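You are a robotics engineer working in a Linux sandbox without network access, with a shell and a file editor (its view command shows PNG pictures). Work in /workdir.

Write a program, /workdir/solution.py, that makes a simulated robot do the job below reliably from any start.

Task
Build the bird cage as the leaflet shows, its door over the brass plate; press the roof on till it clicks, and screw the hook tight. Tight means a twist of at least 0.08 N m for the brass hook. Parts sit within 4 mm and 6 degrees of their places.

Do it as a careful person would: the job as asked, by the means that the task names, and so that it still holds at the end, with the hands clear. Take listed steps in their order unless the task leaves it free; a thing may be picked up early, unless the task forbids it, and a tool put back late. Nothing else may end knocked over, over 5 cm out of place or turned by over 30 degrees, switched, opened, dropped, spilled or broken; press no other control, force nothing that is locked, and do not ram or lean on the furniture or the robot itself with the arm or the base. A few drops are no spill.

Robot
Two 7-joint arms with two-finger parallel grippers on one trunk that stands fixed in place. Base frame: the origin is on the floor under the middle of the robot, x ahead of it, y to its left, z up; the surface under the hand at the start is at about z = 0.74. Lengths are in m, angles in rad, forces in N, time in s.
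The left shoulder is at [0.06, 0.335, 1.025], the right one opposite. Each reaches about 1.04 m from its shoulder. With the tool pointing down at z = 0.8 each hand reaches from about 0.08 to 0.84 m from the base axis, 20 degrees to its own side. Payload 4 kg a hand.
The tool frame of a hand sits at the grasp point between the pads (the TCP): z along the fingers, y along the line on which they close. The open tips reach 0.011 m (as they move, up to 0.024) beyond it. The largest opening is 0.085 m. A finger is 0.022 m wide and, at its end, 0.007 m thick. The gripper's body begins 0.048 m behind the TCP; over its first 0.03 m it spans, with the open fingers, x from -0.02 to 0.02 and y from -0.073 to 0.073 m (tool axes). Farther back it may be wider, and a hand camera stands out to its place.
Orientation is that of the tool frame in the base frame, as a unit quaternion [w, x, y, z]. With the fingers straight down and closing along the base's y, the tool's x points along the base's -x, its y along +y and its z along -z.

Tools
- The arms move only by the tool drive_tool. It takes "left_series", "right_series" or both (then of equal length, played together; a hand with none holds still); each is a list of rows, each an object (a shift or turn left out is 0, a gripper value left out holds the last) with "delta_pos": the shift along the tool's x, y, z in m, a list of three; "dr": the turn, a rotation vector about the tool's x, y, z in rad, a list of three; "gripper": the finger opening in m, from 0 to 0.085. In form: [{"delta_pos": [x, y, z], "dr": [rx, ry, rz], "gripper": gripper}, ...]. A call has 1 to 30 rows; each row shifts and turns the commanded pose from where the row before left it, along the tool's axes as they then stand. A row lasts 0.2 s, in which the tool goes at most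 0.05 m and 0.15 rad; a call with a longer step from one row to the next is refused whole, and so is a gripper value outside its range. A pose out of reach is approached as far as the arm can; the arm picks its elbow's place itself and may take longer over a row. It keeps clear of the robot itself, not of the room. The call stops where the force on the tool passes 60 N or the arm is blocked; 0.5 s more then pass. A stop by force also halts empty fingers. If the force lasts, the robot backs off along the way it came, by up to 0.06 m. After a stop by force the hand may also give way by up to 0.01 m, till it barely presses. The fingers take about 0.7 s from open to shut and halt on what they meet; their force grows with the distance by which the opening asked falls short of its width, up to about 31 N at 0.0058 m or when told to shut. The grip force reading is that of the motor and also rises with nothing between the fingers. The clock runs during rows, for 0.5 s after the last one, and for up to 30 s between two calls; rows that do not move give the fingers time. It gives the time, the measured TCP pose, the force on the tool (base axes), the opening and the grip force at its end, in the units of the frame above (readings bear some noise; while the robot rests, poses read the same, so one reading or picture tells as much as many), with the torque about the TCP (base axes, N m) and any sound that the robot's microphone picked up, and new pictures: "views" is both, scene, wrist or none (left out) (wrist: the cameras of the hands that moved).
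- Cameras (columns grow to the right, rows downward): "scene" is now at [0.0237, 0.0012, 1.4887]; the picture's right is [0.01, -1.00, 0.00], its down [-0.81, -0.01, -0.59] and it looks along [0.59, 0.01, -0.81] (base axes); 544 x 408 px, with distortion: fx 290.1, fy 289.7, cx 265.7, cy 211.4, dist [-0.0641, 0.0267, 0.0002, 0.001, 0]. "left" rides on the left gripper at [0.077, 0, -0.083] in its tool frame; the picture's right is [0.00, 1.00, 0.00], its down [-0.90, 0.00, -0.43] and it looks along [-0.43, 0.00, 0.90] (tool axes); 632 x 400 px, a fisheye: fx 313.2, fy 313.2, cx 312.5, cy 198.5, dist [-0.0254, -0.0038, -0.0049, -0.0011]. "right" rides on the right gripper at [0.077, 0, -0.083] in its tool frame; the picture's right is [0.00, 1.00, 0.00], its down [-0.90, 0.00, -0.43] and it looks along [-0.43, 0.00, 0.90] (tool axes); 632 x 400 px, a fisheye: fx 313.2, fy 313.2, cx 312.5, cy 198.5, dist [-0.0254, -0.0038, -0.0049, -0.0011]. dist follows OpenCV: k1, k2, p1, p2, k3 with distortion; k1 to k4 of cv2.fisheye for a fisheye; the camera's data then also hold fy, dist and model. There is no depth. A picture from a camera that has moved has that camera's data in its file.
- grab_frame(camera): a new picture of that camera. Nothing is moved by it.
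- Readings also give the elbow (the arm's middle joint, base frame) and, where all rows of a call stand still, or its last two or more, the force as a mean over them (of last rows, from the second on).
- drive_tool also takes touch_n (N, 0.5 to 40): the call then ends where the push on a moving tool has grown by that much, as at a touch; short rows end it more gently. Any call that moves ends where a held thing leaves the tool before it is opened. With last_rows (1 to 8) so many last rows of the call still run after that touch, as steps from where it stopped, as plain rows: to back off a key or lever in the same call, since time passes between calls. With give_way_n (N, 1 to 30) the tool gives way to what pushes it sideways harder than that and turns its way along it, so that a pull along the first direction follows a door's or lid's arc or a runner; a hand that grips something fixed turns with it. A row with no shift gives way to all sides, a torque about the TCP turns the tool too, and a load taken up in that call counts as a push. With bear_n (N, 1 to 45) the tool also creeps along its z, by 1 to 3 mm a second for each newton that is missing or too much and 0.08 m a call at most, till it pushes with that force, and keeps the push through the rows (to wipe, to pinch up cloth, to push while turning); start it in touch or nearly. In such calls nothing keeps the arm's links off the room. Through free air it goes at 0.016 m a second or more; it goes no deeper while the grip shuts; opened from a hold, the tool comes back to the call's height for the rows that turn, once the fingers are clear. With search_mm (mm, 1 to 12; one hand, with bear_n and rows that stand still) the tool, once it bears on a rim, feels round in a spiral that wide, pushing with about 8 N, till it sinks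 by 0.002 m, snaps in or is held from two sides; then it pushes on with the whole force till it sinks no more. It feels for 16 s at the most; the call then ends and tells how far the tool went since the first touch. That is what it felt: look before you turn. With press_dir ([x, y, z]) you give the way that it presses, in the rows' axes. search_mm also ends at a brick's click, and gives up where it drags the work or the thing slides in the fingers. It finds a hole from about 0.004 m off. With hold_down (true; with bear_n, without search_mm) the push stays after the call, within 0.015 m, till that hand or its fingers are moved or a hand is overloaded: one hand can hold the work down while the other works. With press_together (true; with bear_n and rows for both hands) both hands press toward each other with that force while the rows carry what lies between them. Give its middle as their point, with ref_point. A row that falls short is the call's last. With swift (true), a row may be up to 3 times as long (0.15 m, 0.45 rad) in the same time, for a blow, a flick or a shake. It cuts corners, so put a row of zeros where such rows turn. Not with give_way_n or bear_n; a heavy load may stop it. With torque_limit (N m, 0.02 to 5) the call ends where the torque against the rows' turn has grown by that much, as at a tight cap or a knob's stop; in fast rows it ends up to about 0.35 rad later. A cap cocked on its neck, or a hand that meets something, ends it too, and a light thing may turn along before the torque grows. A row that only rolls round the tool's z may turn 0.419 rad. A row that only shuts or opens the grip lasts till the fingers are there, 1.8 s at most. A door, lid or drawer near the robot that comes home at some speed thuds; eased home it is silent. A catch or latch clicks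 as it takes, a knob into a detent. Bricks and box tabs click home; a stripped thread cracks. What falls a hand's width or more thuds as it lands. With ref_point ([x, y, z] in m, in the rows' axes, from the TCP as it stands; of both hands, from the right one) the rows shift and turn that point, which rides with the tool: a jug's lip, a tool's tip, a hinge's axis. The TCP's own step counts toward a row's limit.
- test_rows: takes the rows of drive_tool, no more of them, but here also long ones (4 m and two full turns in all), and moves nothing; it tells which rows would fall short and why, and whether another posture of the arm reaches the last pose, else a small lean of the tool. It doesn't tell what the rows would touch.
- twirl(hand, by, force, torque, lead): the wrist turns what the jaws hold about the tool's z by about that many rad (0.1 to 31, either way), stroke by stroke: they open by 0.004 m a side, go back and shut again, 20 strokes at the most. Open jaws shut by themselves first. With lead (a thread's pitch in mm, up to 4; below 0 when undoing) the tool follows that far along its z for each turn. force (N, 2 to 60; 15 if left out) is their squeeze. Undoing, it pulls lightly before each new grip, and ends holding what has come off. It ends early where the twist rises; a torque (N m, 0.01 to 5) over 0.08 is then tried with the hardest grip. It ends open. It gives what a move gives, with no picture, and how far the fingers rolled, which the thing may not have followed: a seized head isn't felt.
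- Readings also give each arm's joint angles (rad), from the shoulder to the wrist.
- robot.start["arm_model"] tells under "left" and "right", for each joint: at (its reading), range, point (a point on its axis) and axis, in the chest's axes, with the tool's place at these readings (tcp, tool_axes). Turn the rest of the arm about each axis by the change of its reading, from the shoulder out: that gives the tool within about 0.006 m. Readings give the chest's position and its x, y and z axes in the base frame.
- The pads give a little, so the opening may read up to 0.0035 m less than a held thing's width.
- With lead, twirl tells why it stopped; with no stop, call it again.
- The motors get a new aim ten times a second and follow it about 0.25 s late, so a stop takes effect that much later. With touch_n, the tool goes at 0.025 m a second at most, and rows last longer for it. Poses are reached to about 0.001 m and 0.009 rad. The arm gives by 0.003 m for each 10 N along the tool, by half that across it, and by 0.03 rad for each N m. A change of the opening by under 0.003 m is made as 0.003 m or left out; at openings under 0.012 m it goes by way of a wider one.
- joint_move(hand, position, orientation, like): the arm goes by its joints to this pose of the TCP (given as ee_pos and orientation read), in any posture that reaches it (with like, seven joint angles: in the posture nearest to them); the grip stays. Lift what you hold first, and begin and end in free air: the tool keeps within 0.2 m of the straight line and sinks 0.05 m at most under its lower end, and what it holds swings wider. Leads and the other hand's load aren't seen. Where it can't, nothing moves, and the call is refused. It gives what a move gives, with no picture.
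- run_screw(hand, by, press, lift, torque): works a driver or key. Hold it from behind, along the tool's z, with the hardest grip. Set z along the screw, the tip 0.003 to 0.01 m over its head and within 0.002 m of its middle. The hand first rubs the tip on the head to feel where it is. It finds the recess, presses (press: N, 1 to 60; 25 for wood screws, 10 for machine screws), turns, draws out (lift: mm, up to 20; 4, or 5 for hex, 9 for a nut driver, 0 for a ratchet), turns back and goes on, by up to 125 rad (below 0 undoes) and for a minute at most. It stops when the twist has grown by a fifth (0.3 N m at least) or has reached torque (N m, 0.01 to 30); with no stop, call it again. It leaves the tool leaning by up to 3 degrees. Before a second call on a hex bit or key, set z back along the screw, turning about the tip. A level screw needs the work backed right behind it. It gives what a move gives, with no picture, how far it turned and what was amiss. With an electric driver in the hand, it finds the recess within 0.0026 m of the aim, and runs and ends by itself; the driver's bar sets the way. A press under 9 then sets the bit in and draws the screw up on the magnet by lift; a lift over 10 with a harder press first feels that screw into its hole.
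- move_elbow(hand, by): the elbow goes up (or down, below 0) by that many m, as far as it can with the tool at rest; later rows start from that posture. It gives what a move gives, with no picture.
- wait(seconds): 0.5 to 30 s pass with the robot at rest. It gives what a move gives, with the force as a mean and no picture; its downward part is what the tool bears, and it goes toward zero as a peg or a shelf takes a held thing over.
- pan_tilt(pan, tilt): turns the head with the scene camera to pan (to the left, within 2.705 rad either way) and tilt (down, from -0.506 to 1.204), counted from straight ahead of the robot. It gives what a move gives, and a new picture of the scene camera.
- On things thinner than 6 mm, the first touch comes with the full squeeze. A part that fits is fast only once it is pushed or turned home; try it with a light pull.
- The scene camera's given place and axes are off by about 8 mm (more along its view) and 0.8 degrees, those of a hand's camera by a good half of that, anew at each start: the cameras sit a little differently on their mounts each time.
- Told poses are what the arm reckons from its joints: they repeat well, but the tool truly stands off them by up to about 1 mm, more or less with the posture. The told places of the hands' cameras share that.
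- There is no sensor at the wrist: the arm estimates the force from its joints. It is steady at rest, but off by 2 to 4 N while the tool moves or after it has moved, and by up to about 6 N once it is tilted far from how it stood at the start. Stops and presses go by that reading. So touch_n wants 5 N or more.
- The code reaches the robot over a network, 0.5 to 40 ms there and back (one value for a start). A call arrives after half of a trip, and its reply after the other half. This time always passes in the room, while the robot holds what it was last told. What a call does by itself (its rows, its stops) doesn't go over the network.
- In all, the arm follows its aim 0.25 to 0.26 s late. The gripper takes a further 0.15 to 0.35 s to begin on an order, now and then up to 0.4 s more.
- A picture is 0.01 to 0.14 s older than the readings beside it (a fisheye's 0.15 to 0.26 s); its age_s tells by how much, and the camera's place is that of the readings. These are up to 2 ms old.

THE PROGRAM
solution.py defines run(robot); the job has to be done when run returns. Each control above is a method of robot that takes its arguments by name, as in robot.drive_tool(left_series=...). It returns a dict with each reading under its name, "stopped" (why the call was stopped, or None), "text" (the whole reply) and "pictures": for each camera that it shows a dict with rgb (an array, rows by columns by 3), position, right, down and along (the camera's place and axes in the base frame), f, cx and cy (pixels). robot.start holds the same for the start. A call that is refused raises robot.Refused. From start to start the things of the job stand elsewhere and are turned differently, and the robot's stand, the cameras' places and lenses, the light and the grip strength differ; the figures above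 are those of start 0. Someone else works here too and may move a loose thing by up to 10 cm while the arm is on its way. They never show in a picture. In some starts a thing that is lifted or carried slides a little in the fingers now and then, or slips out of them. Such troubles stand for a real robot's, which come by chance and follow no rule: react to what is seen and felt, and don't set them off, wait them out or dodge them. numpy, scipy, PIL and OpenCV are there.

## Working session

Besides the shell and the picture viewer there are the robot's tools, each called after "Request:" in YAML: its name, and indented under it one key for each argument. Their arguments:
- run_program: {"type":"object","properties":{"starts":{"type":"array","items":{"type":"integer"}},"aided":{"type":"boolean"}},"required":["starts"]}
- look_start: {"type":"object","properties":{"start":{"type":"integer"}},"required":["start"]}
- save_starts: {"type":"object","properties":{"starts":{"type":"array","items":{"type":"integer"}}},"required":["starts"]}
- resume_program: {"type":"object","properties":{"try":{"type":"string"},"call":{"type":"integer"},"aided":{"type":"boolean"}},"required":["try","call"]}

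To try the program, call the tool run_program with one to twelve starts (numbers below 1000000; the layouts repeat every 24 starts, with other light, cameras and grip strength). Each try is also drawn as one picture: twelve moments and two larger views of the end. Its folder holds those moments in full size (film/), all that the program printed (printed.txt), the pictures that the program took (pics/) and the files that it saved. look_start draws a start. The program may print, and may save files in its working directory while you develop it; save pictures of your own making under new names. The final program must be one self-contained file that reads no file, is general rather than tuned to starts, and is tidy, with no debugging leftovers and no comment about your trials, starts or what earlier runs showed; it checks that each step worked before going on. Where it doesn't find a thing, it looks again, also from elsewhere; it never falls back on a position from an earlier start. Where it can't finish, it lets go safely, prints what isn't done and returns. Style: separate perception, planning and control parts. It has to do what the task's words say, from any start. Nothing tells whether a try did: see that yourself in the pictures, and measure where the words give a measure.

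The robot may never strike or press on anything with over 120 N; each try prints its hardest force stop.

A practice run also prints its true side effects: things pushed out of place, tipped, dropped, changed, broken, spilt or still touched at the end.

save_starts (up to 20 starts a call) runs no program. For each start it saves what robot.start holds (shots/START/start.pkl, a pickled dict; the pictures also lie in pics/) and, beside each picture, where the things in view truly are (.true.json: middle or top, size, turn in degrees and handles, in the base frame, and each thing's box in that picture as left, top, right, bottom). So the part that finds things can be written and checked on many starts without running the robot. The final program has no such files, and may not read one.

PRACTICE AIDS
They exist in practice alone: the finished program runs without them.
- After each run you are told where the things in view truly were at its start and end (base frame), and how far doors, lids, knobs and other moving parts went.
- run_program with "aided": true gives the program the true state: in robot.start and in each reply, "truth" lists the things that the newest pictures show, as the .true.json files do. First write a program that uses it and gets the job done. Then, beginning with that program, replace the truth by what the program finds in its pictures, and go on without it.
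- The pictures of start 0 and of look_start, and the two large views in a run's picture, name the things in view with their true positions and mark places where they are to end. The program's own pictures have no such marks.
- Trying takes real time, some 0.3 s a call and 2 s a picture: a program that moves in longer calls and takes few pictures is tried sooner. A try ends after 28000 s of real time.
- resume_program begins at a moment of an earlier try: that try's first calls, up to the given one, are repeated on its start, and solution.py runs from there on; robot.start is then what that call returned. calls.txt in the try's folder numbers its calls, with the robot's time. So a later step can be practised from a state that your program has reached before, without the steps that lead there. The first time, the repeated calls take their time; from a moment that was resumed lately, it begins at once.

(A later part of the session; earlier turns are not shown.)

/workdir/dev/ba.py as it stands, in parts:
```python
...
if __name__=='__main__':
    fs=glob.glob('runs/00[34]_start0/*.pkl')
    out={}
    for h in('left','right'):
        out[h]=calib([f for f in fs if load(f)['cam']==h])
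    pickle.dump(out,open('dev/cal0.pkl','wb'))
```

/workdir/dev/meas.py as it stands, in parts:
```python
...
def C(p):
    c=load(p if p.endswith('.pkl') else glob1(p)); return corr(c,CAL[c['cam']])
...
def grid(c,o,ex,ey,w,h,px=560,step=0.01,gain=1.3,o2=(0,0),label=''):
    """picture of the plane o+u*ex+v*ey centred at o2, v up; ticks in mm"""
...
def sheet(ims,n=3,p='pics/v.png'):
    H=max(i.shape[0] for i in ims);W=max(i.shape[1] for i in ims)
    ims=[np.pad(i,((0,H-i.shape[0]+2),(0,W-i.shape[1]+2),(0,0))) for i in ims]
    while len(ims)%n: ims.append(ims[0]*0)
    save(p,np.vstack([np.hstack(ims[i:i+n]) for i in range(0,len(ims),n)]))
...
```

Request:
run_program:
  starts: [0]
  aided: true

```text
start 0: the program ran to its end; ended at 154 s after 69 calls; force stops 0; side effects: none; picture: runs/007_start0/film.png
truly, at the start (base frame, m): side grille middle [0.72, 0.22, 0.832], turned -92.0 degrees; side grille middle [0.775, 0.218, 0.832], turned -92.0 degrees; back grille middle [0.844, 0.216, 0.832], turned -92.0 degrees; front grille middle [0.659, 0.222, 0.832], turned -92.0 degrees; sliding door middle [0.466, -0.299, 0.794], turned -90.0 degrees; floor pan middle [0.557, 0.195, 0.751], turned -89.0 degrees; wooden perch middle [0.511, 0.378, 0.772], turned -86.0 degrees; seed cup middle [0.48, -0.171, 0.755], turned -105.0 degrees; seed cup middle [0.55, -0.269, 0.755], turned -101.0 degrees; cage roof middle [0.728, -0.295, 0.771], turned -78.0 degrees; brass hook middle [0.476, -0.369, 0.79], turned 0.0 degrees; door holder middle [0.475, -0.324, 0.761], turned -90.0 degrees; perch holder middle [0.511, 0.378, 0.757], turned -86.0 degrees; cage frame middle [0.615, -0.02, 0.834], turned -90.0 degrees
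truly, at the end (base frame, m): side grille middle [0.653, 0.238, 0.832], turned -107.0 degrees; side grille middle [0.705, 0.223, 0.832], turned -107.0 degrees; back grille middle [0.771, 0.204, 0.832], turned -107.0 degrees; front grille middle [0.595, 0.262, 0.832], turned -107.0 degrees; sliding door middle [0.466, -0.299, 0.794], turned -90.0 degrees; floor pan middle [0.615, -0.019, 0.769], turned -90.0 degrees; wooden perch middle [0.511, 0.378, 0.772], turned -86.0 degrees; seed cup middle [0.48, -0.171, 0.755], turned -105.0 degrees; seed cup middle [0.55, -0.269, 0.755], turned -101.0 degrees; cage roof middle [0.728, -0.295, 0.771], turned -78.0 degrees; brass hook middle [0.476, -0.369, 0.79], turned 0.0 degrees; grille holder middle [0.679, 0.23, 0.765], turned -107.0 degrees; door holder middle [0.475, -0.324, 0.761], turned -90.0 degrees; perch holder middle [0.511, 0.378, 0.757], turned -86.0 degrees; cage frame middle [0.615, -0.02, 0.834], turned -90.0 degrees; cage leaflet middle [0.993, -0.059, 0.873], turned -88.0 degrees
```

```bash
cd /workdir; cut -c1-190 runs/007_start0/log.txt | grep -v like | sed -n 14,25p; grep -E "REF|>>" runs/007_start0/log.txt | cut -c1-200; sed -i "s/00\[34\]_start0/00[3-7]_start0/; s/if load(f)\['cam'\]==h\]/if load(f)['cam']==h and (h=='right' or '004' in f or '003' in f)]/" dev/ba.py; python3 dev/ba.py | tail -2; python3 dev/view.py runs/007_start0/d{0,1,2,4,5,8}.pkl
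```

```text
l jm [0.567  0.2243 1.0279] e [ 0.5  0.  -0.1] [ 0.   0.3 -0.4] F [0.7, 0.3, 3.3] [-0.01, 0.51, -0.21] w 0.0853 q [ 0.95  0.2   0.67  2.36 -0.39 -0.41  0.13] t 34.6
l go [0.5962 0.224  0.8274] e [-0.3 -0.3 -0.6] [-0.  -0.2 -0. ] F [2.3, 1.0, 4.3] [-0.05, 0.85, -0.16] w 0.0853 q [ 0.59  0.9   0.34  2.4  -0.17 -1.1  -0.32] t 36.5
l go [0.6403 0.2226 0.8026] e [ 0.5 -0.2 -0.4] [ 0.1 -0.   0.1] F [3.4, -0.6, 1.9] [-0.01, 0.62, 0.08] w 0.0853 q [ 0.55  0.97  0.33  2.25 -0.15 -1.03 -0.32] t 37.6
l grip 0.0000 30.4 [0.6398 0.2231 0.8029] e [ 0.   0.3 -0.1] [ 0.1 -0.2  0.1] F [2.1, -1.0, 1.6] [0.0, 0.52, 0.14] w 0.068 q [ 0.55  0.97  0.33  2.25 -0.15 -1.03 -0.32] t 39.4
l go [0.6409 0.2381 0.8031] e [-0.4  0.3  0.1] [-0.  -0.1  0.6] F [3.5, 0.4, 2.3] [-0.08, 0.54, 0.35] w 0.068 q [ 0.42  0.98  0.36  2.27  0.12 -1.14 -0.33] t 40.9
l go [0.5736 0.2494 0.8031] e [ 1.2 -0.6  0.1] [ 0.1 -0.3 -0. ] F [6.0, 0.4, 6.4] [0.05, 0.91, -0.25] w 0.068 q [ 0.39  1.02  0.35  2.48  0.12 -1.4  -0.29] t 43.2
l go [0.5737 0.2592 0.8026] e [-0.8  0.  -0.4] [-0.   0.2  0.6] F [2.8, -1.0, 5.0] [-0.07, 0.68, 0.06] w 0.068 q [ 0.31  1.02  0.39  2.48  0.3  -1.43 -0.26] t 44.3
l go [0.5774 0.2684 0.8026] e [ 0.1  0.2 -0.4] [-0.2 -0.1  0.9] F [1.5, 0.6, 4.0] [-0.12, 0.42, 0.08] w 0.068 q [ 0.23  1.03  0.45  2.44  0.48 -1.46 -0.25] t 45.4
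rack [0.6791 0.2312 0.    ] -110
l grip 0.0850 0.0 [0.5773 0.2677 0.8026] e [ 0.  -0.5 -0.4] [-0.2 -0.1 -0.2] F [0.7, 1.2, 1.9] [-0.02, 0.33, -0.22] w 0.0848 q [ 0.22  1.03  0.45  2.44  0.51 -1.46 -0.24] t 46.5
l go [0.5449 0.2794 0.823 ] e [ 0.2 -0.6 -0. ] [-0.  -0.1 -0.1] F [3.0, -0.8, 5.0] [0.14, 0.82, -0.14] w 0.0848 q [-0.37  0.96 -0.25  2.53  0.39 -1.25  0.37] t 48.6
l go [0.5446 0.2796 1.023 ] e [-0.1 -0.4 -0. ] [ 0.2  0.2 -0. ] F [3.3, -0.1, 3.7] [0.09, 0.78, -0.17] w 0.0848 q [-1.19  0.46 -1.31  2.38 -0.04 -0.36  0.55] t 50.7
   >> stopped in row 8 (left hand): the force on the tool changed by as much as was asked; the commanded pose now lies on the row's line, as far along as the tool got
1 2113 0.353 [-1.73 -5.66 -4.31] [-0.181  0.057  0.303]
sd [0.05983025 0.09951322 0.08640926 0.19766759 0.16134923 0.13055675]
```

View /workdir/pics/v.png

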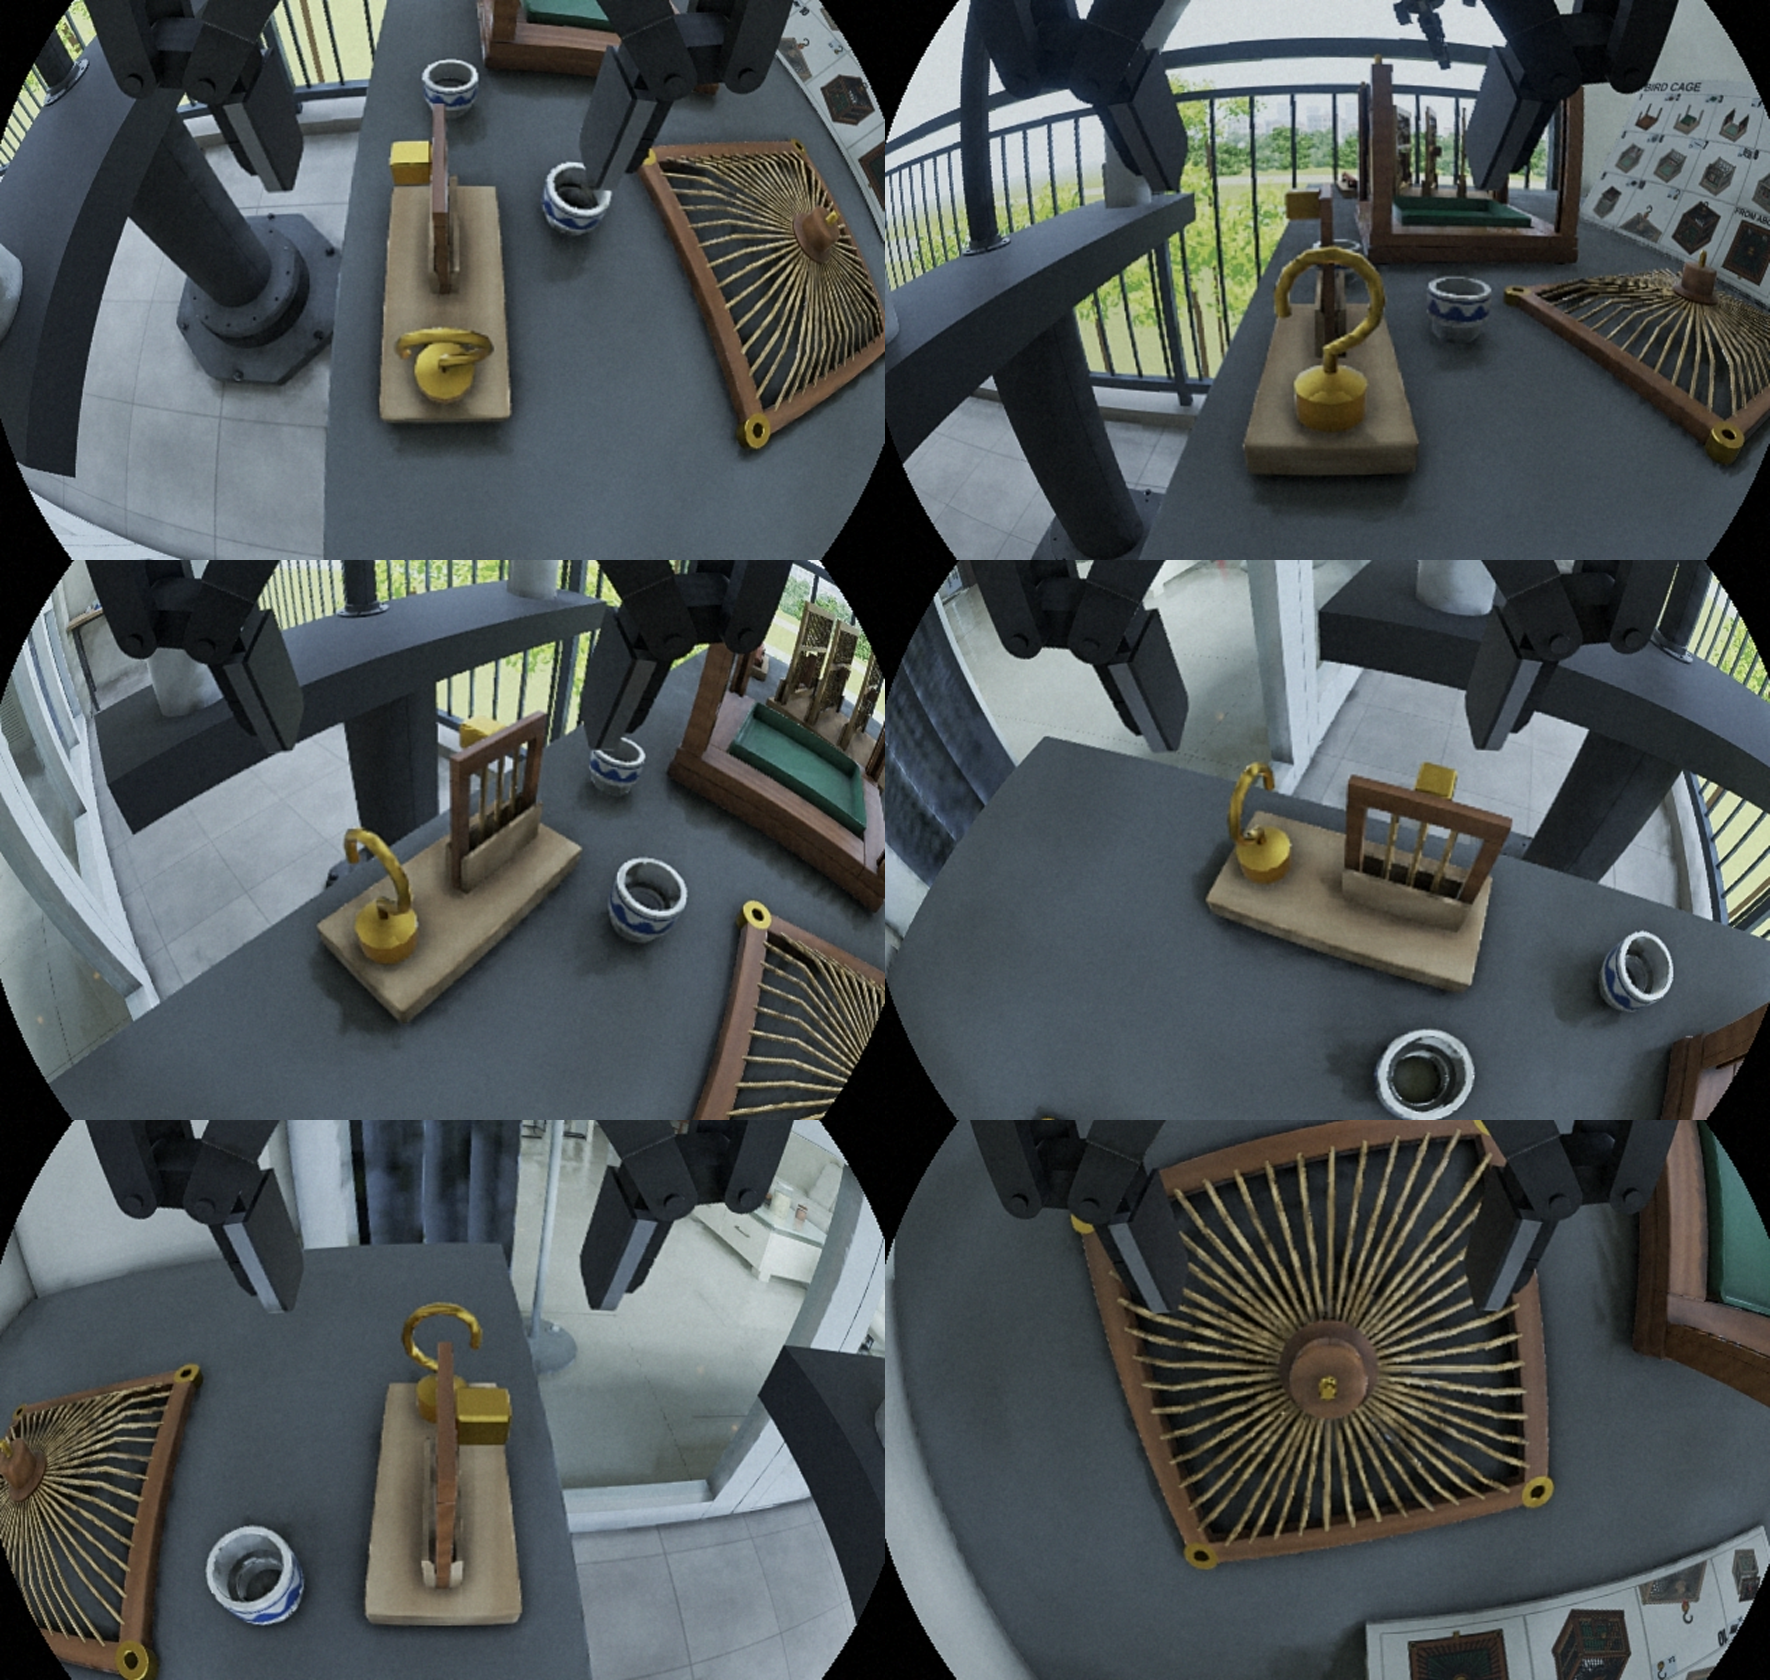

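```bash
cd /workdir
cat > /tmp/a.py <<'E'
import sys; sys.path.insert(0,'dev')
from meas import *
X,Y,Z=np.eye(3)
ims=[]
ims.append(grid(C('7/d9'),[0.473,-0.299,0.758],-Y,Z,0.09,0.09,450,0.01,o2=(0,0.038),label='door front',gain=1.6))
ims.append(grid(C('7/d5'),[0.475,-0.292,0.758],-X,Z,0.09,0.09,450,0.01,o2=(0,0.038),label='door side knob face',gain=1.6))
ims.append(grid(C('7/d0'),[0.475,-0.299,0.830],-Y,X,0.09,0.09,450,0.01,label='door top',gain=1.6))
ims.append(grid(C('7/d1'),[0.475,-0.369,0.758],X,Z,0.09,0.09,450,0.01,o2=(0,0.03),label='hook',gain=1.6))
ims.append(grid(C('7/d1'),[0.55,-0.269,0.74],[0.9,-0.436,0],Z,0.06,0.06,450,0.005,o2=(0,0.02),label='cup',gain=1.6))
ims.append(grid(C('7/d6'),[0.55,-0.269,0.771],X,Y,0.06,0.06,450,0.005,label='cup top',gain=1.6))
ims.append(grid(C('7/d10'),[0.728,-0.295,0.74],-Y,Z,0.09,0.09,450,0.01,o2=(0,0.04),label='hub',gain=1.6))
a=np.radians(12);u=np.array([np.cos(a),np.sin(a),0]);n=np.cross(Z,u)
ims.append(grid(C('7/d7'),[0.728,-0.295,0.748],u,n,0.24,0.24,450,0.02,label='roof',gain=1.6))
ims.append(grid(C('7/d1'),np.array([0.728,-0.295,0.74])-0.0975*(u+n),[0.5,-0.87,0],Z,0.04,0.04,450,0.005,label='eyelet',gain=1.6))
sheet(ims)
E
python3 /tmp/a.py
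```

```text
(no output)
```

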